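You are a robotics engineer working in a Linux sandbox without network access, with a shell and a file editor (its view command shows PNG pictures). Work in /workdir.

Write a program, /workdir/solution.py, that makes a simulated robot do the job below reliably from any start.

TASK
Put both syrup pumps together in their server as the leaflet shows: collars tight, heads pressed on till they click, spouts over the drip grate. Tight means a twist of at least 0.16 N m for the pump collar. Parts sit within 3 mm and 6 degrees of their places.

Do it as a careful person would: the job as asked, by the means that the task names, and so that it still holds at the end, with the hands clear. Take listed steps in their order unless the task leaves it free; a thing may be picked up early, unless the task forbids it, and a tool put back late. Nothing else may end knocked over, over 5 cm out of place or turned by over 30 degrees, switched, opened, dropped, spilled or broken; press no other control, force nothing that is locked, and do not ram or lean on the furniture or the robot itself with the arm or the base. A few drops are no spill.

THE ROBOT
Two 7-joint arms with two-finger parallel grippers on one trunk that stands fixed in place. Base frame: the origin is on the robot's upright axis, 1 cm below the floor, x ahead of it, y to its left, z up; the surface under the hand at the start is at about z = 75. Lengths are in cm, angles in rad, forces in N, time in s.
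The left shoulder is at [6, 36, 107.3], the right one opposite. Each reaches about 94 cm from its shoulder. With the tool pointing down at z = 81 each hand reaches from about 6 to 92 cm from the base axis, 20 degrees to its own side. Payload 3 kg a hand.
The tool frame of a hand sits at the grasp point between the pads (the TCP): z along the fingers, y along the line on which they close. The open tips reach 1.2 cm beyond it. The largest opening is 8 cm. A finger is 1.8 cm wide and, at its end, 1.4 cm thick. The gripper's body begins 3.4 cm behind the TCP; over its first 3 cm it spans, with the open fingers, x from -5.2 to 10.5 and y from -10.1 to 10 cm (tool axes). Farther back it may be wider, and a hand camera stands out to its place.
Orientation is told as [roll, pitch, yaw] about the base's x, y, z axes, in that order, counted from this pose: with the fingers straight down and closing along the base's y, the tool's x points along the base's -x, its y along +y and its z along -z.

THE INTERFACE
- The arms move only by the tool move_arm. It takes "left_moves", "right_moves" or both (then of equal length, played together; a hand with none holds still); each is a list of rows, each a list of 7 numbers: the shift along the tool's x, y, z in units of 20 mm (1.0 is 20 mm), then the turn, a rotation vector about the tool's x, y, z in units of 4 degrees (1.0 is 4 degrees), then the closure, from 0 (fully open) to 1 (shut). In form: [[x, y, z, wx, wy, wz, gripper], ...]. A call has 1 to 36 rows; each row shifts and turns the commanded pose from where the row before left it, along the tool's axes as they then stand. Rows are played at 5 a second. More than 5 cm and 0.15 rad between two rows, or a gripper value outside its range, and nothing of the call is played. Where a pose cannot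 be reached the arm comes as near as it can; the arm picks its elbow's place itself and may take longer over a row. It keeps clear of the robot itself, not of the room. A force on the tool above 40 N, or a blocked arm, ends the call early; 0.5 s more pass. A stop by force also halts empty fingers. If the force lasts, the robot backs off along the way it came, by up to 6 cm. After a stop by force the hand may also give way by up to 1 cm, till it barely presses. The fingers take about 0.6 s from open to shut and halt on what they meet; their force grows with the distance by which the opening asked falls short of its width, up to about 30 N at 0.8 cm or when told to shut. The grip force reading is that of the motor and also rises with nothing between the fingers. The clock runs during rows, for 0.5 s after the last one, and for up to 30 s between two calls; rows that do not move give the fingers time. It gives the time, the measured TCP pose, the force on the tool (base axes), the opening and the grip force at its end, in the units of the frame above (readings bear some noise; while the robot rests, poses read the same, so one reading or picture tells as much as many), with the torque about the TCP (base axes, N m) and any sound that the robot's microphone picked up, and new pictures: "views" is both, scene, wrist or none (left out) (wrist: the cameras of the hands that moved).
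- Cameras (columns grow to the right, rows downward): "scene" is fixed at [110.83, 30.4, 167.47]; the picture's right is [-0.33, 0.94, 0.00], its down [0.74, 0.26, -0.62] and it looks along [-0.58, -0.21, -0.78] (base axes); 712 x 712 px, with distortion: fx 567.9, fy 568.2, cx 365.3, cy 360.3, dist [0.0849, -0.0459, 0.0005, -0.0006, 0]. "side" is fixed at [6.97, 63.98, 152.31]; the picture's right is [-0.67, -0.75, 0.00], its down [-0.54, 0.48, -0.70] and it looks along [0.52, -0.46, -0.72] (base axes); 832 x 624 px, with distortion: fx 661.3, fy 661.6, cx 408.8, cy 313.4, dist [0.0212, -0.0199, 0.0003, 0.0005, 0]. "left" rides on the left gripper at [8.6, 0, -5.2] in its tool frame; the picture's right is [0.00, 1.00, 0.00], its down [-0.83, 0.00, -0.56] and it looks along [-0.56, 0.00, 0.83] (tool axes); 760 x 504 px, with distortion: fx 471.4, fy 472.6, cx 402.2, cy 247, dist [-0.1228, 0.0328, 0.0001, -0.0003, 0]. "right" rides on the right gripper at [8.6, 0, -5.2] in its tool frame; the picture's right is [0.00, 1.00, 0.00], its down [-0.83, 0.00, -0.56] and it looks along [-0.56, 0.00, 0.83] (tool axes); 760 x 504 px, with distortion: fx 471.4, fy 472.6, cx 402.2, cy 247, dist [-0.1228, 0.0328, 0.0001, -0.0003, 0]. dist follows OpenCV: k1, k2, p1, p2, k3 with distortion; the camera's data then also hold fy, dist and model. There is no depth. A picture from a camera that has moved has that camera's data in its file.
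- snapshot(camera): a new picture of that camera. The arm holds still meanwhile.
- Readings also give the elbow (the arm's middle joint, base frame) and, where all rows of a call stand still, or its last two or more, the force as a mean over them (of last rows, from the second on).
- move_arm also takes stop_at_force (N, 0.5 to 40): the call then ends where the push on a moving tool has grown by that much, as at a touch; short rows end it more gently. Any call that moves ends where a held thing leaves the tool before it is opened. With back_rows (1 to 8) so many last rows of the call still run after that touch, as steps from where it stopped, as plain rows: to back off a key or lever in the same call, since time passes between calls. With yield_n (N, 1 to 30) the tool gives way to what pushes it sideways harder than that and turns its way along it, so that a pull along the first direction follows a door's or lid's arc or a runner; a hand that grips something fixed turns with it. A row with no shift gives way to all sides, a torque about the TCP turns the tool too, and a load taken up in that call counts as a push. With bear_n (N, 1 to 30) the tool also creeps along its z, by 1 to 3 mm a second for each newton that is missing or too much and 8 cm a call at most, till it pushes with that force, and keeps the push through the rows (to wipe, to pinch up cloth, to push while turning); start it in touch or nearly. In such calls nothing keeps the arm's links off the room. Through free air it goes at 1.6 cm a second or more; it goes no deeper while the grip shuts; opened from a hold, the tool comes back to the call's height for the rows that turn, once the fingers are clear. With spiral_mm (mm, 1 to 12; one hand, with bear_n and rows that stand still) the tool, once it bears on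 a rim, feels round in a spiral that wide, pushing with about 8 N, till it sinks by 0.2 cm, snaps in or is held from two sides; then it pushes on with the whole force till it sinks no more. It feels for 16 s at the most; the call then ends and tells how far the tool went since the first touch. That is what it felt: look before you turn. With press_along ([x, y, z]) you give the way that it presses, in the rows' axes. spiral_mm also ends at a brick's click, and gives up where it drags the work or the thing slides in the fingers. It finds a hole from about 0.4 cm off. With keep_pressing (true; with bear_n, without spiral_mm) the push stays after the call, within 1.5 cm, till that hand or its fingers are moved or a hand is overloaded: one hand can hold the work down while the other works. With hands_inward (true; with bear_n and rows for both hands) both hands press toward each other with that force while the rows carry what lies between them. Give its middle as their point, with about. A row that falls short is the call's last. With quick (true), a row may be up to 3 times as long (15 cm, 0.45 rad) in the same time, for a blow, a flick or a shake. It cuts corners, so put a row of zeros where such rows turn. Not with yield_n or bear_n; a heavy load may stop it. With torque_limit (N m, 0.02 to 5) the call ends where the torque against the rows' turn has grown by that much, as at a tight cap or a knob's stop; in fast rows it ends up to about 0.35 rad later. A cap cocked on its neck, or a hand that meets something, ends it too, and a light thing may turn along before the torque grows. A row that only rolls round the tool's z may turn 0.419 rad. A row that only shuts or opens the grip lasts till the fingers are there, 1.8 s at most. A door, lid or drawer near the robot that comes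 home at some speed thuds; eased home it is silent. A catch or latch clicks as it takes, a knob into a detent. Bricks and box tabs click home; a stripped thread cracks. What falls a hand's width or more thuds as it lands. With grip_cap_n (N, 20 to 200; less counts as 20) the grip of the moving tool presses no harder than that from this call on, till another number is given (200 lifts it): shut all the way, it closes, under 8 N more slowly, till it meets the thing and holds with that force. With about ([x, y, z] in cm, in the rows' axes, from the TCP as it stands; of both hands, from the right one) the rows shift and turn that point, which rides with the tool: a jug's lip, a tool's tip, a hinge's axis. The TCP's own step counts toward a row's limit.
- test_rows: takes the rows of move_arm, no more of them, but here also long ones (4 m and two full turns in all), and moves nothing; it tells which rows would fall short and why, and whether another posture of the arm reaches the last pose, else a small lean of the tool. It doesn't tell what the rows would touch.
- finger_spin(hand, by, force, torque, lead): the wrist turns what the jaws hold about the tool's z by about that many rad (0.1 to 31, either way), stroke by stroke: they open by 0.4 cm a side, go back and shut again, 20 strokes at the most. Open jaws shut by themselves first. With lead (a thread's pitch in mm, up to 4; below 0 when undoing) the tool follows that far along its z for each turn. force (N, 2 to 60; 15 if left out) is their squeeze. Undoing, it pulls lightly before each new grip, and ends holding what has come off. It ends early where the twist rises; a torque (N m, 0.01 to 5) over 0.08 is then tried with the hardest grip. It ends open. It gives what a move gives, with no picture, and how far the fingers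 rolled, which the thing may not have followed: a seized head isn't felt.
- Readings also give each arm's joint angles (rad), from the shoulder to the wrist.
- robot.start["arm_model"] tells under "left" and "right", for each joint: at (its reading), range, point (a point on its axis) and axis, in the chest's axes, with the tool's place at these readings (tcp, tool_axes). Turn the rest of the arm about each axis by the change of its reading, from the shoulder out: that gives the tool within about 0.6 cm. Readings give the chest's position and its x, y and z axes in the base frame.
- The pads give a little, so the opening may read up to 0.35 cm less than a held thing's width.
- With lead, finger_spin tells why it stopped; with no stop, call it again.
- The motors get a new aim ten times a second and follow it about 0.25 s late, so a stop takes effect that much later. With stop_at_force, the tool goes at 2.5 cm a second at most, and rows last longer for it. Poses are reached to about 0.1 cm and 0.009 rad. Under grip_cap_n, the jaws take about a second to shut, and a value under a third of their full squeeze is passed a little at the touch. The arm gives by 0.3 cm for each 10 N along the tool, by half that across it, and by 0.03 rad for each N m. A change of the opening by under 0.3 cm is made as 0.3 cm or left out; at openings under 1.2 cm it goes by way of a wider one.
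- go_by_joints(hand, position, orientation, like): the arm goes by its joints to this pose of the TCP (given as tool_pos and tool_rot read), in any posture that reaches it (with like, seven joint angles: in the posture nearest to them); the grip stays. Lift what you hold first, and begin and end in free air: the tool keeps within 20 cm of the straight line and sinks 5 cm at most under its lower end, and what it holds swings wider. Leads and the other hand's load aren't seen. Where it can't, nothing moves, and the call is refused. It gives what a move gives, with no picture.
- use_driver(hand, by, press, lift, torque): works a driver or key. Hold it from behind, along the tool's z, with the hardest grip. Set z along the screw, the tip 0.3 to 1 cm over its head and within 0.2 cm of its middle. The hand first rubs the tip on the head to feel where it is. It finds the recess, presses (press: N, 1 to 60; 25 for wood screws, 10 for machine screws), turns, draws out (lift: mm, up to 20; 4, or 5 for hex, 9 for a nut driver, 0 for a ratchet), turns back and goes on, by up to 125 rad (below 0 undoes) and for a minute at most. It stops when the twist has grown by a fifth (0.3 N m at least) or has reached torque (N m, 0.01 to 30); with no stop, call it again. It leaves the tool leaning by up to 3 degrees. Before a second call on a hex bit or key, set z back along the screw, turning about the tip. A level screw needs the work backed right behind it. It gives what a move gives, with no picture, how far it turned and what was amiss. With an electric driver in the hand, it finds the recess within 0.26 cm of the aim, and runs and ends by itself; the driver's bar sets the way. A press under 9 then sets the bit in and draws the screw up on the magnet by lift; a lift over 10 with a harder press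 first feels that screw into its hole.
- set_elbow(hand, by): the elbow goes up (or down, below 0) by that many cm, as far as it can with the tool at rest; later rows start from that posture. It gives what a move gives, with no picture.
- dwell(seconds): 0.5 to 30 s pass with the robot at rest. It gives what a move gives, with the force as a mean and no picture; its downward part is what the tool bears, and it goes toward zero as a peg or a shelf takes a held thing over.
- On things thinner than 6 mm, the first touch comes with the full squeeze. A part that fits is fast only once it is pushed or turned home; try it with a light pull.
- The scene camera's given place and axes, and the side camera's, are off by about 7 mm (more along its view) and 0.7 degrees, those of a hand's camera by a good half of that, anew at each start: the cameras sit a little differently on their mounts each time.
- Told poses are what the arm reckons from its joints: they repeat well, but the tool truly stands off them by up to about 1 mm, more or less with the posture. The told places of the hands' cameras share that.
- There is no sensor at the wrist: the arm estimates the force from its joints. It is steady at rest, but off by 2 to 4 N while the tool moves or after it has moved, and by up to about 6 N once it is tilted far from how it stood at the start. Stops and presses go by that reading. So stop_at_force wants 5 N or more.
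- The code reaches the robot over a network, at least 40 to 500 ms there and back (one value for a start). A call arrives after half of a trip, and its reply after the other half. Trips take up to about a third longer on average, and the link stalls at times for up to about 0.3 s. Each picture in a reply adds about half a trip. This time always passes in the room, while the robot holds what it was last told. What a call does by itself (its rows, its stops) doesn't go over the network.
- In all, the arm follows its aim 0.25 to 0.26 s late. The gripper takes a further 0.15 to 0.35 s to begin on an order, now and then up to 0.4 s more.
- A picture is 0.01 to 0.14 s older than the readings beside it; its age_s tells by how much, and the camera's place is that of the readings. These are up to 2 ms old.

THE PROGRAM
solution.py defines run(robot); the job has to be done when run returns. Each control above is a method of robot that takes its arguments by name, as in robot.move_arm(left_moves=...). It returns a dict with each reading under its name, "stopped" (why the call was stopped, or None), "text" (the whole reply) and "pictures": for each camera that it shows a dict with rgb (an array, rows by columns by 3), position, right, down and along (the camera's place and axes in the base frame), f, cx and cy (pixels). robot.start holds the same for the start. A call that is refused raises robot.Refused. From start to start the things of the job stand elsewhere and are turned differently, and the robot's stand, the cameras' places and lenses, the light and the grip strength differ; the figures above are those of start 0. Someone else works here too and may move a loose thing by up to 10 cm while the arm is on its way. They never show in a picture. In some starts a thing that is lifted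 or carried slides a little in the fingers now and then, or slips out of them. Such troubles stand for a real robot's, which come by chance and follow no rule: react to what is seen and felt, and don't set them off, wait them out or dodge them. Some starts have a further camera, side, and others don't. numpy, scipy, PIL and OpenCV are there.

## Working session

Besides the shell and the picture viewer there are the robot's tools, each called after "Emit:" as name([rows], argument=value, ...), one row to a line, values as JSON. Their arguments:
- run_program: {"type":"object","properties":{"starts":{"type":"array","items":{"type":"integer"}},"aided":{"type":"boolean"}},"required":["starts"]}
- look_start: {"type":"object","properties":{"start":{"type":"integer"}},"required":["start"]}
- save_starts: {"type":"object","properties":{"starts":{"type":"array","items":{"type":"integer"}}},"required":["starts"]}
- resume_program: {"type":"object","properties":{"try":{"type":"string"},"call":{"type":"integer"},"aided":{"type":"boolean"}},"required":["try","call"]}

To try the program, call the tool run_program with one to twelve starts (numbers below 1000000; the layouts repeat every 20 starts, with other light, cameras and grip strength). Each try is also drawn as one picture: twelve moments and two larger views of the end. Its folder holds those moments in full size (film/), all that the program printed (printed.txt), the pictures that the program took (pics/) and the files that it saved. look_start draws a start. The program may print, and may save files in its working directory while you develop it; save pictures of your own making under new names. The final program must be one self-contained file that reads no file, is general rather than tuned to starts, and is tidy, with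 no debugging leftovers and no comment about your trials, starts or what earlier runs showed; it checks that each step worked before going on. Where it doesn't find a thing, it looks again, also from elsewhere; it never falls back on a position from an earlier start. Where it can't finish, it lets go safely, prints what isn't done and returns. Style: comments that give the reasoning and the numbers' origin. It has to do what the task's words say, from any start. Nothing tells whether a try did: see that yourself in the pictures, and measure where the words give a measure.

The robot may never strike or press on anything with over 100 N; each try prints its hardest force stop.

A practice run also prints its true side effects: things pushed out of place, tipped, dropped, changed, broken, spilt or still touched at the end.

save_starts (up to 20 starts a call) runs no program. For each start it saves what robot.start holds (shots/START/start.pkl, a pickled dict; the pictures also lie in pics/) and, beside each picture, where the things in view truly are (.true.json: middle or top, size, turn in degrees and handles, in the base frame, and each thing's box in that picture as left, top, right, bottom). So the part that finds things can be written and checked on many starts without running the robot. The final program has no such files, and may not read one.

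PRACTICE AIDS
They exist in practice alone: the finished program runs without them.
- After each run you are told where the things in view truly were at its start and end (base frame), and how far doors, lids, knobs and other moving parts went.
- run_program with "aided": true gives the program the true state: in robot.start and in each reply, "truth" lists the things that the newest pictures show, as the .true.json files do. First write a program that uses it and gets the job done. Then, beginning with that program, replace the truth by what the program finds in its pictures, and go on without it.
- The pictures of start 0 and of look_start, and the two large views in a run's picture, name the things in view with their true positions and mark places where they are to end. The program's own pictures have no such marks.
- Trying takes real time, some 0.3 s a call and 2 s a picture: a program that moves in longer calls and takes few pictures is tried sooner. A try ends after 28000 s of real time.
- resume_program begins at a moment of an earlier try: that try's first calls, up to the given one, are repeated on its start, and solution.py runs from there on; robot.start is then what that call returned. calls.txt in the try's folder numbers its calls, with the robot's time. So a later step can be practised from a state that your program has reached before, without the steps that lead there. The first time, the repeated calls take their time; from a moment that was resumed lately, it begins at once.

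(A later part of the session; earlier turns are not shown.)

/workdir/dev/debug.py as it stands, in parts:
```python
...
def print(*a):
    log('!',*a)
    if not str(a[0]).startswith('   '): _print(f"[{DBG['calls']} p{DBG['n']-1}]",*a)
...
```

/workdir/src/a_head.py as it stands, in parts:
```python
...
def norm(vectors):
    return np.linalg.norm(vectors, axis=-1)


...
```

Emit:
run_program(starts=[190,191,192,193,194,195,196,197,198,199])

```text
start 190: the program ran to its end; ended at 1262 s after 717 calls; force stops 0; side effects: none; picture: runs/062_start190/film.png
truly, at the start (base frame, cm): syrup server middle [50.9, 3.9, 79.3], turned -112.0 degrees; drip grate middle [28.1, 2.2, 74.6], turned -80.0 degrees; pump barrel middle [51.1, 32.7, 79.5], turned -4.0 degrees; valve ball middle [60.6, -19.0, 74.5], turned 66.0 degrees; pump spring middle [50.4, -15.0, 76.7], turned 145.0 degrees; pump plunger middle [63.7, -24.0, 78.1], turned -119.0 degrees; pump barrel middle [56.6, 46.3, 79.5], turned -156.0 degrees; valve ball middle [65.5, -14.7, 74.5], turned 0.0 degrees; pump spring middle [43.2, -26.0, 76.7], turned 15.0 degrees; pump plunger middle [28.2, -21.2, 78.1], turned 4.0 degrees; pump collar middle [29.7, 17.9, 74.8], turned -134.0 degrees; pump head middle [34.7, 29.7, 75.0], turned -167.0 degrees; pump collar middle [36.1, 48.4, 74.8], turned 2.0 degrees; pump head middle [26.9, 44.6, 75.0], turned -1.0 degrees; syrup pump leaflet middle [78.3, -12.4, 86.9], turned -91.0 degrees; drying board middle [46.5, -21.2, 74.7], turned -89.0 degrees
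truly, at the end (base frame, cm): syrup server middle [52.7, 10.0, 79.3], turned -102.0 degrees; drip grate middle [47.0, 11.3, 75.5], turned -102.0 degrees; pump barrel middle [55.2, 3.8, 81.3], turned -13.0 degrees; valve ball middle [57.5, 14.7, 77.5], turned 72.0 degrees; pump spring middle [57.4, 14.8, 81.1], turned 146.0 degrees; pump plunger middle [57.5, 14.7, 87.8], turned -118.0 degrees; pump barrel middle [57.5, 14.7, 81.3], turned 167.0 degrees; valve ball middle [55.2, 3.8, 77.5], turned 7.0 degrees; pump spring middle [55.2, 3.8, 81.1], turned 18.0 degrees; pump plunger middle [55.2, 3.8, 87.7], turned 6.0 degrees; pump collar middle [57.5, 14.7, 86.4], turned -130.0 degrees; pump head middle [53.4, 15.5, 92.3], turned -101.0 degrees; pump collar middle [55.2, 3.8, 86.4], turned 1.0 degrees; pump head middle [51.1, 4.6, 92.3], turned -101.0 degrees; breakfast box right front ear middle [33.5, -70.1, 73.8], turned to -0.0 degrees (shut 90.0, open 0.0); breakfast box right side middle [33.7, -81.8, 73.8], turned to 0.0 degrees (shut 90.0, open 0.0)
truly, parts that move: breakfast box right front ear turns from 90 (shut) to 0 (open) degrees: -0 at the start, -0 to -0 on the way, -0 at the end; breakfast box right side turns from 90 (shut) to 0 (open) degrees: 0 at the start, 0 to 0 on the way, 0 at the end; breakfast box front wall turns from 90 (shut) to 0 (open) degrees: -0 at the start, -0 to -0 on the way, -0 at the end; breakfast box inner wall turns from 90 (shut) to 0 (open) degrees: 0 at the start, 0 to 0 on the way, 0 at the end; breakfast box wall top turns from 90 (shut) to 0 (open) degrees: -0 at the start, -0 to -0 on the way, -0 at the end
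grate: the server is not seen where it was
Both pumps are put together.

start 191: the program ran to its end; ended at 1508 s after 838 calls; force stops 0; side effects: none; picture: runs/062_start191/film.png
truly, at the start (base frame, cm): syrup server middle [80.5, 25.4, 79.4], turned -65.0 degrees; drip grate middle [52.4, 12.5, 74.7], turned -98.0 degrees; pump barrel middle [55.2, 56.5, 79.6], turned 11.0 degrees; valve ball middle [56.7, -12.0, 74.6], turned -101.0 degrees; pump spring middle [61.6, -23.6, 74.9], turned 180.0 degrees; pump plunger middle [52.5, -22.9, 78.2], turned 126.0 degrees; pump barrel middle [69.4, 50.7, 79.6], turned -174.0 degrees; valve ball middle [46.4, -18.3, 74.6], turned 108.0 degrees; pump spring middle [71.4, -7.2, 76.9], turned -13.0 degrees; pump plunger middle [52.9, -3.4, 78.2], turned 66.0 degrees; pump collar middle [69.2, 6.7, 74.9], turned 9.0 degrees; pump head middle [53.7, 30.7, 75.2], turned 83.0 degrees; pump collar middle [89.1, 46.3, 74.9], turned -93.0 degrees; pump head middle [58.9, 39.2, 75.2], turned 59.0 degrees; drying board middle [70.5, -12.9, 74.8], turned -89.0 degrees
truly, at the end (base frame, cm): syrup server middle [80.4, 25.4, 79.4], turned -64.0 degrees; drip grate middle [75.1, 22.8, 75.6], turned 116.0 degrees; pump barrel middle [86.2, 22.0, 81.4], turned 115.0 degrees; valve ball middle [86.1, 22.0, 77.6], turned 109.0 degrees; pump spring middle [86.2, 22.0, 81.3], turned 94.0 degrees; pump plunger middle [86.2, 21.9, 87.9], turned 118.0 degrees; pump barrel middle [81.4, 32.1, 81.4], turned -155.0 degrees; valve ball middle [81.4, 32.1, 77.6], turned 127.0 degrees; pump spring middle [81.4, 32.1, 81.3], turned -18.0 degrees; pump plunger middle [81.4, 32.1, 87.9], turned 63.0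 degrees; pump collar middle [81.4, 32.1, 86.6], turned 4.0 degrees; pump head middle [77.7, 30.2, 92.4], turned -64.0 degrees; pump collar middle [86.2, 22.0, 86.6], turned -114.0 degrees; pump head middle [82.4, 20.2, 92.4], turned -66.0 degrees
grate: the left hand met something on its way down
grate: the grate is not seen where it was
Both pumps are put together.

start 192: the program ran to its end; ended at 1320 s after 732 calls; force stops 0; side effects: none; picture: runs/062_start192/film.png
truly, at the start (base frame, cm): syrup server middle [52.7, 12.0, 80.3], turned -95.0 degrees; drip grate middle [34.7, 16.0, 75.6], turned -89.0 degrees; pump barrel middle [60.0, 33.9, 80.5], turned -86.0 degrees; valve ball middle [70.8, 5.9, 75.5], turned 118.0 degrees; pump spring middle [35.8, -12.4, 77.0], turned -119.0 degrees; pump plunger middle [56.8, -30.1, 79.1], turned 168.0 degrees; pump barrel middle [74.4, 45.0, 80.5], turned 138.0 degrees; valve ball middle [51.0, -26.7, 75.5], turned -73.0 degrees; pump spring middle [68.7, -12.6, 77.0], turned -66.0 degrees; pump plunger middle [72.9, 0.4, 79.1], turned 63.0 degrees; pump collar middle [69.3, 25.1, 75.8], turned -20.0 degrees; pump head middle [39.2, 34.0, 76.1], turned -152.0 degrees; pump collar middle [62.0, 51.1, 75.8], turned -168.0 degrees; pump head middle [37.7, 52.8, 76.1], turned -172.0 degrees; drying board middle [53.8, -14.8, 75.7], turned -90.0 degrees
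truly, at the end (base frame, cm): syrup server middle [52.8, 12.0, 80.3], turned -95.0 degrees; drip grate middle [46.9, 12.5, 76.5], turned -94.0 degrees; pump barrel middle [56.9, 17.3, 82.3], turned -96.0 degrees; valve ball middle [56.0, 6.1, 78.5], turned 121.0 degrees; pump spring middle [56.8, 17.2, 82.2], turned -116.0 degrees; pump plunger middle [56.0, 6.1, 88.8], turned 152.0 degrees; pump barrel middle [56.0, 6.1, 82.3], turned 174.0 degrees; valve ball middle [56.9, 17.2, 78.5], turned -25.0 degrees; pump spring middle [55.9, 6.1, 82.2], turned -78.0 degrees; pump plunger middle [56.9, 17.3, 88.8], turned 57.0 degrees; pump collar middle [56.0, 6.1, 87.5], turned -24.0 degrees; pump head middle [52.8, 17.7, 93.3], turned -96.0 degrees; pump collar middle [56.9, 17.3, 87.5], turned 157.0 degrees; pump head middle [51.8, 6.4, 93.3], turned -93.0 degrees; breakfast box right side middle [39.6, -75.1, 74.9], turned to 0.0 degrees (shut 90.0, open 0.0); breakfast box right front ear middle [39.6, -63.3, 74.9], turned to -0.0 degrees (shut 90.0, open 0.0)
truly, parts that move: breakfast box right side turns from 90 (shut) to 0 (open) degrees: 0 at the start, 0 to 0 on the way, 0 at the end; breakfast box right front ear turns from 90 (shut) to 0 (open) degrees: -0 at the start, -0 to -0 on the way, -0 at the end; breakfast box inner wall turns from 90 (shut) to 0 (open) degrees: 0 at the start, 0 to 0 on the way, 0 at the end; breakfast box wall top turns from 90 (shut) to 0 (open) degrees: -0 at the start, -0 to -0 on the way, -0 at the end
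barrel: the barrel is no longer between the fingers
plunger: the plunger is no longer between the fingers
Both pumps are put together.

start 193: the program ran to its end; ended at 1293 s after 681 calls; force stops 0; side effects: none; picture: runs/062_start193/film.png
truly, at the start (base frame, cm): syrup server middle [46.6, 10.2, 79.7], turned -90.0 degrees; drip grate middle [27.4, 8.8, 75.0], turned -88.0 degrees; pump barrel middle [67.3, 25.5, 79.9], turned 28.0 degrees; valve ball middle [61.6, -14.5, 74.9], turned -57.0 degrees; pump spring middle [34.6, -9.0, 76.4], turned -53.0 degrees; pump plunger middle [61.9, -22.2, 78.5], turned 76.0 degrees; pump barrel middle [50.2, 38.5, 79.9], turned -56.0 degrees; valve ball middle [28.4, -23.9, 74.9], turned 155.0 degrees; pump spring middle [62.1, 0.2, 76.4], turned -123.0 degrees; pump plunger middle [28.2, -9.1, 78.5], turned 112.0 degrees; pump collar middle [54.4, 49.9, 75.2], turned -95.0 degrees; pump head middle [27.4, 31.9, 75.5], turned 6.0 degrees; pump collar middle [38.9, 32.9, 75.2], turned 63.0 degrees; pump head middle [28.9, 44.3, 75.5], turned 112.0 degrees; drying board middle [46.5, -20.4, 75.1], turned -88.0 degrees; syrup pump leaflet middle [78.9, -15.6, 87.4], turned -90.0 degrees
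truly, at the end (base frame, cm): syrup server middle [46.6, 10.2, 79.7], turned -90.0 degrees; drip grate middle [40.8, 10.3, 75.9], turned -91.0 degrees; pump barrel middle [50.4, 15.8, 81.7], turned -1.0 degrees; valve ball middle [50.4, 15.7, 77.9], turned -47.0 degrees; pump spring middle [50.3, 15.8, 81.6], turned -55.0 degrees; pump plunger middle [50.3, 4.6, 88.2], turned 76.0 degrees; pump barrel middle [50.3, 4.6, 81.7], turned -91.0 degrees; valve ball middle [50.2, 4.5, 77.9], turned 112.0 degrees; pump spring middle [50.2, 4.5, 81.6], turned -124.0 degrees; pump plunger middle [50.4, 15.8, 88.2], turned 109.0 degrees; pump collar middle [50.3, 4.6, 86.9], turned -82.0 degrees; pump head middle [46.1, 4.6, 92.7], turned -91.0 degrees; pump collar middle [50.4, 15.8, 86.9], turned 61.0 degrees; pump head middle [46.2, 15.8, 92.7], turned -90.0 degrees; breakfast box right front ear middle [33.8, -69.3, 74.3], turned to -0.0 degrees (shut 90.0, open 0.0); breakfast box right side middle [34.2, -81.1, 74.3], turned to 0.0 degrees (shut 90.0, open 0.0)
truly, parts that move: breakfast box right front ear turns from 90 (shut) to 0 (open) degrees: -0 at the start, -0 to -0 on the way, -0 at the end; breakfast box right side turns from 90 (shut) to 0 (open) degrees: 0 at the start, 0 to 0 on the way, 0 at the end; breakfast box inner wall turns from 90 (shut) to 0 (open) degrees: 0 at the start, 0 to 0 on the way, 0 at the end
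Both pumps are put together.

start 194: the program ran to its end; ended at 1287 s after 719 calls; force stops 0; side effects: none; picture: runs/062_start194/film.png
truly, at the start (base frame, cm): syrup server middle [54.6, 6.3, 80.4], turned -84.0 degrees; drip grate middle [38.2, 5.8, 75.7], turned -86.0 degrees; pump barrel middle [74.7, 33.7, 80.6], turned 161.0 degrees; valve ball middle [42.9, -13.1, 75.6], turned -13.0 degrees; pump spring middle [73.6, -7.4, 77.1], turned -4.0 degrees; pump plunger middle [70.7, -29.4, 79.2], turned -109.0 degrees; pump barrel middle [58.7, 45.3, 80.6], turned 26.0 degrees; valve ball middle [59.2, -32.4, 75.6], turned 13.0 degrees; pump spring middle [41.4, -8.5, 77.1], turned 147.0 degrees; pump plunger middle [69.7, 4.9, 79.2], turned -169.0 degrees; pump collar middle [42.4, 51.8, 75.9], turned -177.0 degrees; pump head middle [38.6, 27.9, 76.2], turned -43.0 degrees; pump collar middle [56.3, 34.9, 75.9], turned -84.0 degrees; pump head middle [41.6, 40.1, 76.2], turned 92.0 degrees; drying board middle [59.0, -19.4, 75.8], turned -86.0 degrees
truly, at the end (base frame, cm): syrup server middle [54.6, 6.3, 80.4], turned -84.0 degrees; drip grate middle [48.7, 5.6, 76.6], turned -84.0 degrees; pump barrel middle [57.7, 12.3, 82.4], turned 95.0 degrees; valve ball middle [57.6, 12.3, 78.6], turned -3.0 degrees; pump spring middle [57.6, 12.3, 82.3], turned 1.0 degrees; pump plunger middle [57.6, 12.3, 88.9], turned -73.0 degrees; pump barrel middle [58.9, 1.1, 82.4], turned 5.0 degrees; valve ball middle [58.9, 1.1, 78.6], turned 26.0 degrees; pump spring middle [59.0, 1.1, 82.3], turned 151.0 degrees; pump plunger middle [58.8, 1.1, 88.9], turned -163.0 degrees; pump collar middle [58.9, 1.1, 87.6], turned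 -172.0 degrees; pump head middle [53.5, 11.8, 93.5], turned -83.0 degrees; pump collar middle [57.7, 12.3, 87.6], turned -79.0 degrees; pump head middle [54.7, 0.6, 93.4], turned -84.0 degrees
truly, parts that move: breakfast box inner wall turns from 90 (shut) to 0 (open) degrees: 0 at the start, 0 to 0 on the way, 0 at the end
spring: the plunger is not seen where it was
Both pumps are put together.

start 195: the program ran to its end; ended at 1614 s after 711 calls; force stops 0; side effects: none; picture: runs/062_start195/film.png
truly, at the start (base frame, cm): syrup server middle [58.7, 4.1, 80.5], turned -111.0 degrees; drip grate middle [35.3, 0.0, 75.8], turned -89.0 degrees; pump barrel middle [49.6, 40.4, 80.7], turned -9.0 degrees; valve ball middle [31.4, -31.9, 75.7], turned 161.0 degrees; pump spring middle [48.5, -11.6, 76.0], turned 175.0 degrees; pump plunger middle [59.8, -16.1, 80.1], turned -65.0 degrees; pump barrel middle [70.0, 25.4, 80.7], turned -79.0 degrees; valve ball middle [66.4, -14.0, 75.7], turned -127.0 degrees; pump spring middle [61.4, -35.9, 76.0], turned -172.0 degrees; pump plunger middle [37.9, -15.1, 79.3], turned 29.0 degrees; pump collar middle [52.0, 29.4, 76.0], turned 25.0 degrees; pump head middle [39.8, 29.0, 76.3], turned 74.0 degrees; pump collar middle [60.1, 30.5, 76.0], turned 166.0 degrees; pump head middle [48.8, 49.8, 76.3], turned 85.0 degrees; syrup pump leaflet middle [83.1, -22.9, 88.2], turned -98.0 degrees; drying board middle [52.1, -23.2, 75.9], turned -92.0 degrees
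truly, at the end (base frame, cm): syrup server middle [58.8, 4.1, 80.5], turned -111.0 degrees; drip grate middle [53.3, 6.1, 76.7], turned -111.0 degrees; pump barrel middle [64.2, 8.0, 82.5], turned -22.0 degrees; valve ball middle [60.1, -2.5, 78.7], turned 162.0 degrees; pump spring middle [60.2, -2.4, 82.4], turned -109.0 degrees; pump plunger middle [64.2, 8.0, 89.0], turned -71.0 degrees; pump barrel middle [60.2, -2.5, 82.5], turned -112.0 degrees; valve ball middle [64.3, 8.0, 78.7], turned -125.0 degrees; pump spring middle [64.2, 8.0, 82.4], turned -56.0 degrees; pump plunger middle [60.1, -2.5, 89.0], turned 23.0 degrees; pump collar middle [60.2, -2.5, 87.7], turned 18.0 degrees; pump head middle [60.3, 9.5, 93.5], turned -111.0 degrees; pump collar middle [64.2, 8.0, 87.7], turned 158.0 degrees; pump head middle [56.2, -0.9, 93.5], turned -111.0 degrees; breakfast box right front ear middle [34.9, -70.0, 75.1], turned to -0.0 degrees (shut 90.0, open 0.0); breakfast box right side middle [34.0, -81.7, 75.1], turned to 0.0 degrees (shut 90.0, open 0.0)
truly, parts that move: breakfast box right front ear turns from 90 (shut) to 0 (open) degrees: -0 at the start, -0 to -0 on the way, -0 at the end; breakfast box right side turns from 90 (shut) to 0 (open) degrees: 0 at the start, 0 to 0 on the way, 0 at the end; breakfast box left front ear turns from 90 (shut) to 0 (open) degrees: -0 at the start, -0 to -0 on the way, -0 at the end; breakfast box inner wall turns from 90 (shut) to 0 (open) degrees: 0 at the start, 0 to 0 on the way, 0 at the end
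Both pumps are put together.

start 196: the program ran to its end; ended at 1508 s after 735 calls; force stops 0; side effects: none; picture: runs/062_start196/film.png
truly, at the start (base frame, cm): syrup server middle [53.3, -0.7, 80.1], turned -91.0 degrees; drip grate middle [33.6, -12.2, 75.4], turned 92.0 degrees; pump barrel middle [75.9, 8.7, 80.3], turned 10.0 degrees; valve ball middle [59.3, -25.9, 76.1], turned 9.0 degrees; pump spring middle [67.6, 0.0, 76.7], turned 22.0 degrees; pump plunger middle [53.1, -16.2, 78.9], turned 171.0 degrees; pump barrel middle [81.4, 23.3, 80.3], turned -174.0 degrees; valve ball middle [40.8, -30.6, 75.3], turned 37.0 degrees; pump spring middle [47.1, -45.0, 76.7], turned -54.0 degrees; pump plunger middle [44.8, -15.8, 78.9], turned -20.0 degrees; pump collar middle [51.7, 19.1, 75.6], turned 144.0 degrees; pump head middle [41.4, 23.7, 75.8], turned 49.0 degrees; pump collar middle [39.3, 40.4, 75.6], turned 144.0 degrees; pump head middle [60.1, 33.0, 75.8], turned 100.0 degrees; drying board middle [54.3, -29.6, 75.5], turned -98.0 degrees; syrup pump leaflet middle [81.8, -23.4, 87.7], turned -88.0 degrees
truly, at the end (base frame, cm): syrup server middle [53.3, -0.6, 80.1], turned -91.0 degrees; drip grate middle [47.4, -0.5, 76.3], turned 89.0 degrees; pump barrel middle [56.9, -6.3, 82.1], turned -92.0 degrees; valve ball middle [56.9, -6.3, 78.3], turned 14.0 degrees; pump spring middle [56.8, -6.3, 81.9], turned 20.0 degrees; pump plunger middle [56.8, -6.3, 88.6], turned 168.0 degrees; pump barrel middle [57.1, 4.9, 82.1], turned 178.0 degrees; valve ball middle [57.0, 4.9, 78.3], turned 46.0 degrees; pump spring middle [57.1, 4.9, 81.9], turned -63.0 degrees; pump plunger middle [57.1, 4.9, 88.6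], turned -21.0 degrees; pump collar middle [57.1, 4.9, 87.2], turned 143.0 degrees; pump head middle [53.0, 5.0, 93.1], turned -91.0 degrees; pump collar middle [56.9, -6.3, 87.2], turned 142.0 degrees; pump head middle [52.7, -6.2, 93.1], turned -91.0 degrees; breakfast box right front ear middle [33.1, -76.4, 74.6], turned to -0.0 degrees (shut 90.0, open 0.0); applesauce cup middle [38.6, -59.2, 76.2], turned -95.0 degrees
truly, parts that move: breakfast box inner wall turns from 90 (shut) to 0 (open) degrees: 0 at the start, 0 to 0 on the way, 0 at the end; breakfast box right front ear turns from 90 (shut) to 0 (open) degrees: -0 at the start, -0 to -0 on the way, -0 at the end
barrel: the barrel is not seen where it was
Both pumps are put together.

start 197: the program ran to its end; ended at 1359 s after 746 calls; force stops 0; side effects: none; picture: runs/062_start197/film.png
truly, at the start (base frame, cm): syrup server middle [56.1, 0.2, 80.1], turned -99.0 degrees; drip grate middle [33.7, -7.0, 75.4], turned 81.0 degrees; pump barrel middle [66.7, 20.2, 80.3], turned -138.0 degrees; valve ball middle [28.2, -29.6, 75.3], turned -26.0 degrees; pump spring middle [55.0, -16.6, 76.7], turned 84.0 degrees; pump plunger middle [42.5, -12.3, 75.5], turned -10.0 degrees; pump barrel middle [64.9, 35.1, 80.3], turned -123.0 degrees; valve ball middle [40.1, -9.9, 75.3], turned 69.0 degrees; pump spring middle [29.0, -25.8, 76.7], turned 1.0 degrees; pump plunger middle [63.3, -26.8, 78.9], turned 58.0 degrees; pump collar middle [43.3, 20.4, 75.6], turned 83.0 degrees; pump head middle [38.9, 33.9, 75.8], turned -179.0 degrees; pump collar middle [51.3, 25.7, 75.6], turned -165.0 degrees; pump head middle [54.5, 37.6, 75.8], turned 170.0 degrees;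 syrup pump leaflet middle [81.4, -23.0, 87.8], turned -91.0 degrees; drying board middle [47.0, -29.3, 75.5], turned -101.0 degrees
truly, at the end (base frame, cm): syrup server middle [56.1, 0.2, 80.1], turned -99.0 degrees; drip grate middle [50.3, 1.2, 76.3], turned 81.0 degrees; pump barrel middle [58.9, -5.9, 82.1], turned 170.0 degrees; valve ball middle [58.8, -6.0, 78.3], turned -14.0 degrees; pump spring middle [60.6, 5.0, 81.9], turned 89.0 degrees; pump plunger middle [58.9, -5.9, 88.6], turned -7.0 degrees; pump barrel middle [60.7, 5.1, 82.1], turned -100.0 degrees; valve ball middle [60.7, 5.1, 78.3], turned 83.0 degrees; pump spring middle [58.9, -5.9, 81.9], turned 6.0 degrees; pump plunger middle [60.7, 5.1, 88.6], turned 78.0 degrees; pump collar middle [60.7, 5.1, 87.2], turned 87.0 degrees; pump head middle [56.6, 5.7, 93.1], turned -98.0 degrees; pump collar middle [58.9, -5.9, 87.2], turned -161.0 degrees; pump head middle [54.7, -5.3, 93.1], turned -99.0 degrees; breakfast box right front ear middle [30.9, -76.8, 74.6], turned to -0.0 degrees (shut 90.0, open 0.0); applesauce cup middle [36.4, -59.6, 76.2], turned -95.0 degrees
truly, parts that move: breakfast box right front ear turns from 90 (shut) to 0 (open) degrees: -0 at the start, -0 to -0 on the way, -0 at the end
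barrel: the barrel did not go in
plunger: the plunger was put down to be taken anew
Both pumps are put together.

start 198: the program ran to its end; ended at 1297 s after 707 calls; force stops 0; side effects: none; picture: runs/062_start198/film.png
truly, at the start (base frame, cm): syrup server middle [58.0, -2.7, 78.8], turned 177.0 degrees; drip grate middle [35.7, 0.2, 74.1], turned -94.0 degrees; pump barrel middle [61.8, 14.6, 79.0], turned 71.0 degrees; valve ball middle [27.2, 1.7, 74.0], turned 22.0 degrees; pump spring middle [49.4, -21.8, 75.5], turned 36.0 degrees; pump plunger middle [56.5, -42.8, 78.4], turned 15.0 degrees; pump barrel middle [61.8, 33.9, 79.0], turned -10.0 degrees; valve ball middle [55.2, -34.9, 74.8], turned 74.0 degrees; pump spring middle [29.9, -14.4, 75.5], turned 91.0 degrees; pump plunger middle [65.1, -22.1, 77.6], turned 41.0 degrees; pump collar middle [51.8, 21.8, 74.3], turned -93.0 degrees; pump head middle [36.4, 18.0, 74.6], turned -169.0 degrees; pump collar middle [40.9, 28.5, 74.3], turned 26.0 degrees; pump head middle [75.4, 12.4, 74.6], turned 79.0 degrees; drying board middle [49.3, -34.7, 74.2], turned -91.0 degrees; syrup pump leaflet middle [78.7, -37.8, 86.5], turned -91.0 degrees
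truly, at the end (base frame, cm): syrup server middle [58.0, -2.6, 78.8], turned 177.0 degrees; drip grate middle [58.3, 3.3, 75.0], turned -3.0 degrees; pump barrel middle [63.5, -6.6, 80.8], turned 87.0 degrees; valve ball middle [63.4, -6.7, 77.0], turned -9.0 degrees; pump spring middle [63.5, -6.7, 80.7], turned 63.0 degrees; pump plunger middle [52.3, -6.1, 87.3], turned 39.0 degrees; pump barrel middle [52.3, -6.1, 80.8], turned -3.0 degrees; valve ball middle [52.2, -6.1, 77.0], turned 78.0 degrees; pump spring middle [52.3, -6.2, 80.7], turned 86.0 degrees; pump plunger middle [63.5, -6.6, 87.3], turned 36.0 degrees; pump collar middle [52.3, -6.1, 86.0], turned -96.0 degrees; pump head middle [52.5, -1.9, 91.9], turned 177.0 degrees; pump collar middle [63.5, -6.6, 86.0], turned 22.0 degrees; pump head middle [63.7, -2.4, 91.9], turned 177.0 degrees; applesauce cup middle [37.1, -63.9, 74.9], turned -94.0 degrees; breakfast box right front ear middle [31.9, -81.2, 73.4], turned to -0.0 degrees (shut 90.0, open 0.0)
truly, parts that move: breakfast box inner wall turns from 90 (shut) to 0 (open) degrees: 0 at the start, 0 to 0 on the way, 0 at the end; breakfast box right front ear turns from 90 (shut) to 0 (open) degrees: -0 at the start, -0 to -0 on the way, -0 at the end
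ball: the plunger is not seen where it was
Both pumps are put together.

start 199: the program ran to its end; ended at 1395 s after 738 calls; force stops 0; side effects: none; picture: runs/062_start199/film.png
truly, at the start (base frame, cm): syrup server middle [53.4, 11.4, 80.1], turned 175.0 degrees; drip grate middle [34.9, 6.6, 75.4], turned 93.0 degrees; pump barrel middle [64.4, 30.3, 80.3], turned -80.0 degrees; valve ball middle [35.0, -6.8, 75.3], turned -104.0 degrees; pump spring middle [36.8, -18.8, 76.8], turned -138.0 degrees; pump plunger middle [63.8, -4.1, 78.9], turned -82.0 degrees; pump barrel middle [43.2, 51.6, 80.3], turned 4.0 degrees; valve ball middle [42.3, -7.1, 75.3], turned 89.0 degrees; pump spring middle [48.9, -7.6, 76.8], turned -111.0 degrees; pump plunger middle [49.1, -18.6, 79.7], turned 107.0 degrees; pump collar middle [65.6, 48.7, 75.6], turned -159.0 degrees; pump head middle [32.6, 28.2, 75.9], turned 47.0 degrees; pump collar middle [53.0, 34.2, 75.6], turned -75.0 degrees; pump head middle [31.4, 44.3, 75.9], turned 169.0 degrees; drying board middle [51.5, -21.0, 75.5], turned -89.0 degrees; syrup pump leaflet middle [81.5, -11.5, 87.8], turned -88.0 degrees
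truly, at the end (base frame, cm): syrup server middle [53.4, 11.4, 80.1], turned 175.0 degrees; drip grate middle [54.0, 17.2, 76.3], turned -5.0 degrees; pump barrel middle [58.7, 7.2, 82.1], turned -96.0 degrees; valve ball middle [58.7, 7.1, 78.3], turned -100.0 degrees; pump spring middle [58.6, 7.2, 82.0], turned -148.0 degrees; pump plunger middle [47.6, 8.1, 88.6], turned -87.0 degrees; pump barrel middle [47.5, 8.2, 82.1], turned -6.0 degrees; valve ball middle [47.6, 8.2, 78.3], turned -134.0 degrees; pump spring middle [47.6, 8.1, 82.0], turned -119.0 degrees; pump plunger middle [58.7, 7.2, 88.6], turned 100.0 degrees; pump collar middle [58.7, 7.2, 87.3], turned -165.0 degrees; pump head middle [59.1, 11.4, 93.1], turned 175.0 degrees; pump collar middle [47.5, 8.2, 87.3], turned -81.0 degrees; pump head middle [47.9, 12.3, 93.1], turned 176.0 degrees; breakfast box right front ear middle [37.0, -66.4, 74.7], turned to -0.0 degrees (shut 90.0, open 0.0); breakfast box right side middle [37.4, -78.1, 74.7], turned to 0.0 degrees (shut 90.0, open 0.0)
truly, parts that move: breakfast box right front ear turns from 90 (shut) to 0 (open) degrees: -0 at the start, -0 to -0 on the way, -0 at the end; breakfast box right side turns from 90 (shut) to 0 (open) degrees: 0 at the start, 0 to 0 on the way, 0 at the end; breakfast box inner wall turns from 90 (shut) to 0 (open) degrees: 0 at the start, 0 to 0 on the way, 0 at the end; breakfast box wall top turns from 90 (shut) to 0 (open) degrees: -0 at the start, -0 to -0 on the way, -0 at the end; breakfast box left front ear turns from 90 (shut) to 0 (open) degrees: -0 at the start, -0 to -0 on the way, -0 at the end
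collar: the server is not seen where it was
head: the head is no longer between the fingers
Both pumps are put together.
```

```bash
cd /workdir && cat > t104.py <<'E'
import numpy as np
# server, grate, barrel x2, collar x2, head x2 : x y z yaw
D={190:"52.7 10.0 79.3 -102|47.0 11.3 75.5 -102|55.2 3.8 81.3 -13|57.5 14.7 81.3 167|57.5 14.7 86.4 0|55.2 3.8 86.4 0|53.4 15.5 92.3 -101|51.1 4.6 92.3 -101",
191:"80.4 25.4 79.4 -64|75.1 22.8 75.6 116|86.2 22.0 81.4 115|81.4 32.1 81.4 -155|81.4 32.1 86.6 0|86.2 22.0 86.6 0|77.7 30.2 92.4 -64|82.4 20.2 92.4 -66",
192:"52.8 12.0 80.3 -95|46.9 12.5 76.5 -94|56.9 17.3 82.3 -96|56.0 6.1 82.3 174|56.0 6.1 87.5 0|56.9 17.3 87.5 0|52.8 17.7 93.3 -96|51.8 6.4 93.3 -93",
193:"46.6 10.2 79.7 -90|40.8 10.3 75.9 -91|50.4 15.8 81.7 -1|50.3 4.6 81.7 -91|50.3 4.6 86.9 0|50.4 15.8 86.9 0|46.1 4.6 92.7 -91|46.2 15.8 92.7 -90",
194:"54.6 6.3 80.4 -84|48.7 5.6 76.6 -84|57.7 12.3 82.4 95|58.9 1.1 82.4 5|58.9 1.1 87.6 0|57.7 12.3 87.6 0|53.5 11.8 93.5 -83|54.7 0.6 93.4 -84",
195:"58.8 4.1 80.5 -111|53.3 6.1 76.7 -111|64.2 8.0 82.5 -22|60.2 -2.5 82.5 -112|60.2 -2.5 87.7 0|64.2 8.0 87.7 0|60.3 9.5 93.5 -111|56.2 -0.9 93.5 -111",
196:"53.3 -0.6 80.1 -91|47.4 -0.5 76.3 89|56.9 -6.3 82.1 -92|57.1 4.9 82.1 178|57.1 4.9 87.2 0|56.9 -6.3 87.2 0|53.0 5.0 93.1 -91|52.7 -6.2 93.1 -91",
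197:"56.1 0.2 80.1 -99|50.3 1.2 76.3 81|58.9 -5.9 82.1 170|60.7 5.1 82.1 -100|60.7 5.1 87.2 0|58.9 -5.9 87.2 0|56.6 5.7 93.1 -98|54.7 -5.3 93.1 -99",
198:"58.0 -2.6 78.8 177|58.3 3.3 75.0 -3|63.5 -6.6 80.8 87|52.3 -6.1 80.8 -3|52.3 -6.1 86.0 0|63.5 -6.6 86.0 0|52.5 -1.9 91.9 177|63.7 -2.4 91.9 177",
199:"53.4 11.4 80.1 175|54.0 17.2 76.3 -5|58.7 7.2 82.1 -96|47.5 8.2 82.1 -6|58.7 7.2 87.3 0|47.5 8.2 87.3 0|59.1 11.4 93.1 175|47.9 12.3 93.1 176"}
W=[('grate',0,-5.9,-3.8,180)]+[('barrel',5.6,3.7,2,90)]*2+[('collar',5.6,3.7,7.15,0)]*2+[('head',5.6,-.5,13,360)]*2
for s,t in D.items():
    A=np.array([r.split() for r in t.split('|')],float); a=np.radians(A[0,3]); R=np.array([[np.cos(a),-np.sin(a),0],[np.sin(a),np.cos(a),0],[0,0,1]]); o=[]
    for (k,x,y,z,per),r in zip(W,A[1:]):
        p=(r[:3]-A[0,:3])@R; o.append(f"{k[:3]} {10*np.linalg.norm(p-[np.copysign(x,p[0]),y,z]):.1f}"+(f"/{(r[3]-A[0,3]+per/2)%per-per/2:+.0f}" if per else ''))
    print(s,*o,sep='  ')
E
python3 t104.py; ls runs/062_start191/pics | grep png | sed -n 24,36p | tr '\n' ' '; echo; ls runs/062_start190/pics | grep png | sed -n 24,40p | tr '\n' ' '; cat t90.py
```

```text
190  gra 1.0/+0  bar 0.7/-1  bar 0.2/-1  col 0.5  col 0.8  hea 0.9/+1  hea 0.6/+1
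191  gra 0.1/+0  bar 0.2/-1  bar 1.4/-1  col 1.5  col 0.5  hea 2.0/+0  hea 0.5/-2
192  gra 0.3/+1  bar 0.9/-1  bar 0.0/-1  col 0.5  col 1.0  hea 0.8/-1  hea 0.7/+2
193  gra 1.4/-1  bar 1.0/-1  bar 0.0/-1  col 0.5  col 1.1  hea 0.0/-1  hea 1.0/+0
194  gra 0.9/+0  bar 0.4/-1  bar 0.4/-1  col 0.6  col 0.7  hea 1.0/+1  hea 0.8/+0
195  gra 1.1/+0  bar 0.6/-1  bar 0.7/-1  col 0.8  col 0.8  hea 0.4/+0  hea 1.4/+0
196  gra 0.0/+0  bar 0.4/-1  bar 0.3/-1  col 0.6  col 0.6  hea 1.0/+0  hea 0.1/+0
197  gra 0.8/+0  bar 0.2/-1  bar 0.9/-1  col 1.0  col 0.6  hea 1.6/+1  hea 0.6/+0
198  gra 0.1/+0  bar 1.0/+0  bar 1.3/+0  col 1.4  col 1.1  hea 1.5/+0  hea 1.3/+0
199  gra 1.2/+0  bar 0.5/-1  bar 0.0/-1  col 0.7  col 0.5  hea 0.8/+0  hea 0.9/+1
075_right.png 078_right.png 082_right.png 090_left.png 093_left.png 097_left.png 100_left.png 104_left.png 107_left.png 112_left.png 118_left.png 127_left.png 130_left.png 
073_right.png 077_right.png 082_right.png 089_left.png 093_left.png 096_left.png 100_left.png 103_left.png 107_left.png 112_left.png 117_left.png 121_left.png 126_left.png 129_left.png 134_left.png 138_left.png 148_left.png from lib import *
import sys
cams,V=raw(sys.argv[1]); ims=[]
for n,v in V.items():
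    if int(sys.argv[2])<=n<=int(sys.argv[3]):
        im=v.rgb[...,::-1].copy(); cv2.putText(im,f'{n} {v.tool[:3,3].round(1)}',(10,40),0,1.1,(0,255,255),3); ims.append(im)
mont(ims,'v/a.png',4,.42)
```

View /workdir/runs/062_start190/film.png

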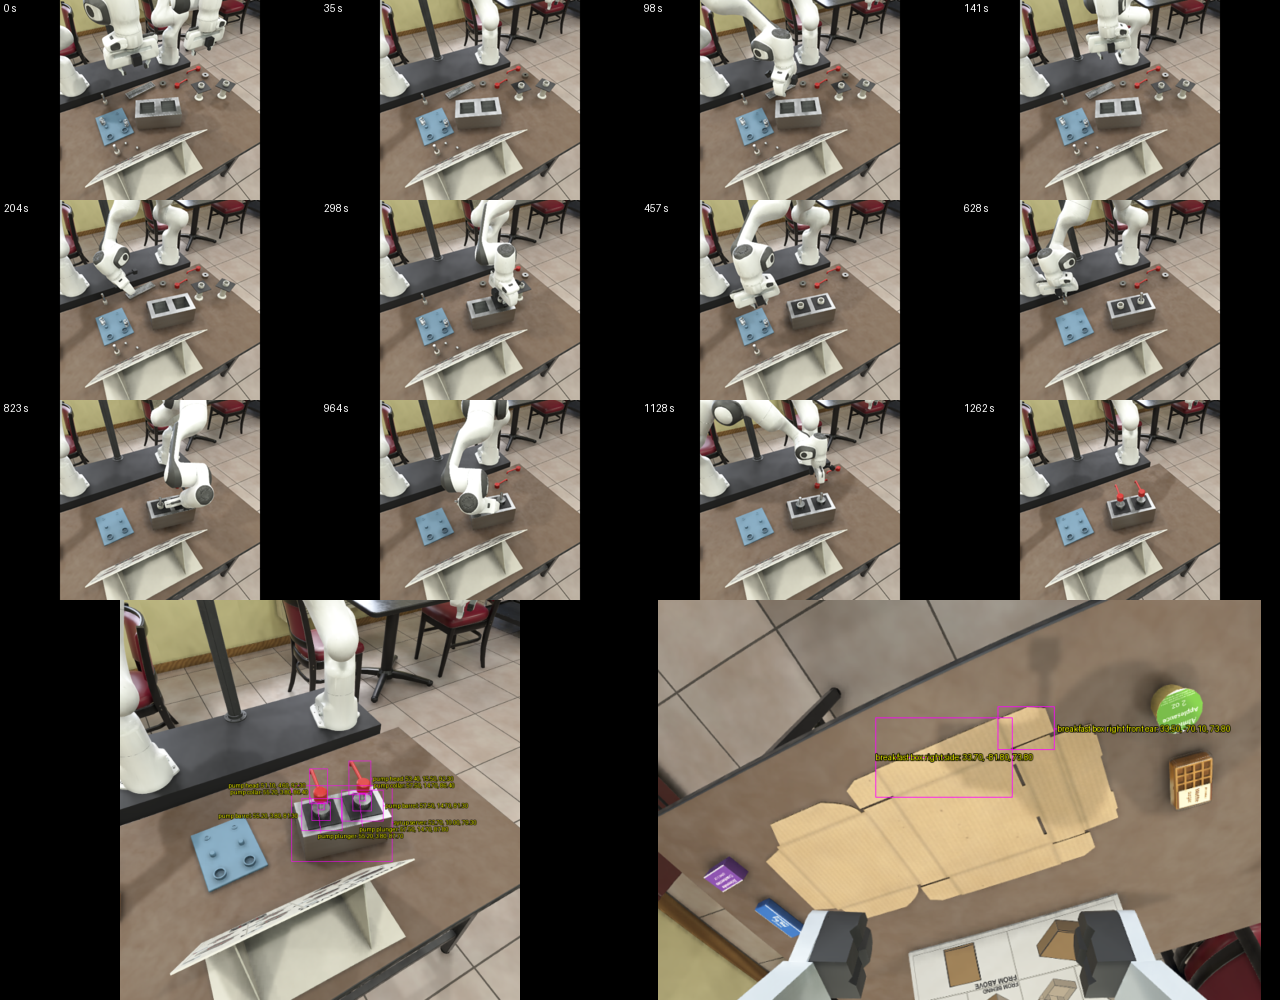

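```bash
cd /workdir && python3 t90.py 062_191 112 190; sed -n '108,150p' runs/062_start191/calls.txt | tr '\n' ';' | cut -c1-1100
```

```text
108 203.8 s snapshot;109 207.6 s go_by_joints;110 208.9 s dwell;111 209.1 s snapshot;112 212.5 s go_by_joints;113 213.8 s dwell;114 214.0 s snapshot;115 219.8 s go_by_joints;116 220.9 s move_arm;117 222.2 s dwell;118 222.3 s snapshot;119 225.7 s go_by_joints;120 227.0 s move_arm;121 228.3 s dwell;122 228.4 s snapshot;123 229.5 s move_arm;124 232.6 s move_arm;125 234.5 s move_arm;126 239.2 s move_arm;127 240.2 s set_elbow;128 244.5 s move_arm;129 245.5 s set_elbow;130 246.8 s move_arm;131 247.8 s set_elbow;132 251.4 s move_arm;133 252.7 s dwell;134 252.9 s snapshot;135 254.3 s move_arm;136 255.6 s dwell;137 255.8 s snapshot;138 256.8 s move_arm;139 260.1 s move_arm;140 261.4 s move_arm;141 264.7 s move_arm;142 269.4 s go_by_joints;143 270.7 s move_arm;144 272.4 s move_arm;145 273.6 s dwell;146 273.8 s snapshot;147 276.1 s move_arm;148 278.6 s move_arm;149 286.4 s move_arm;150 289.1 s move_arm;
```

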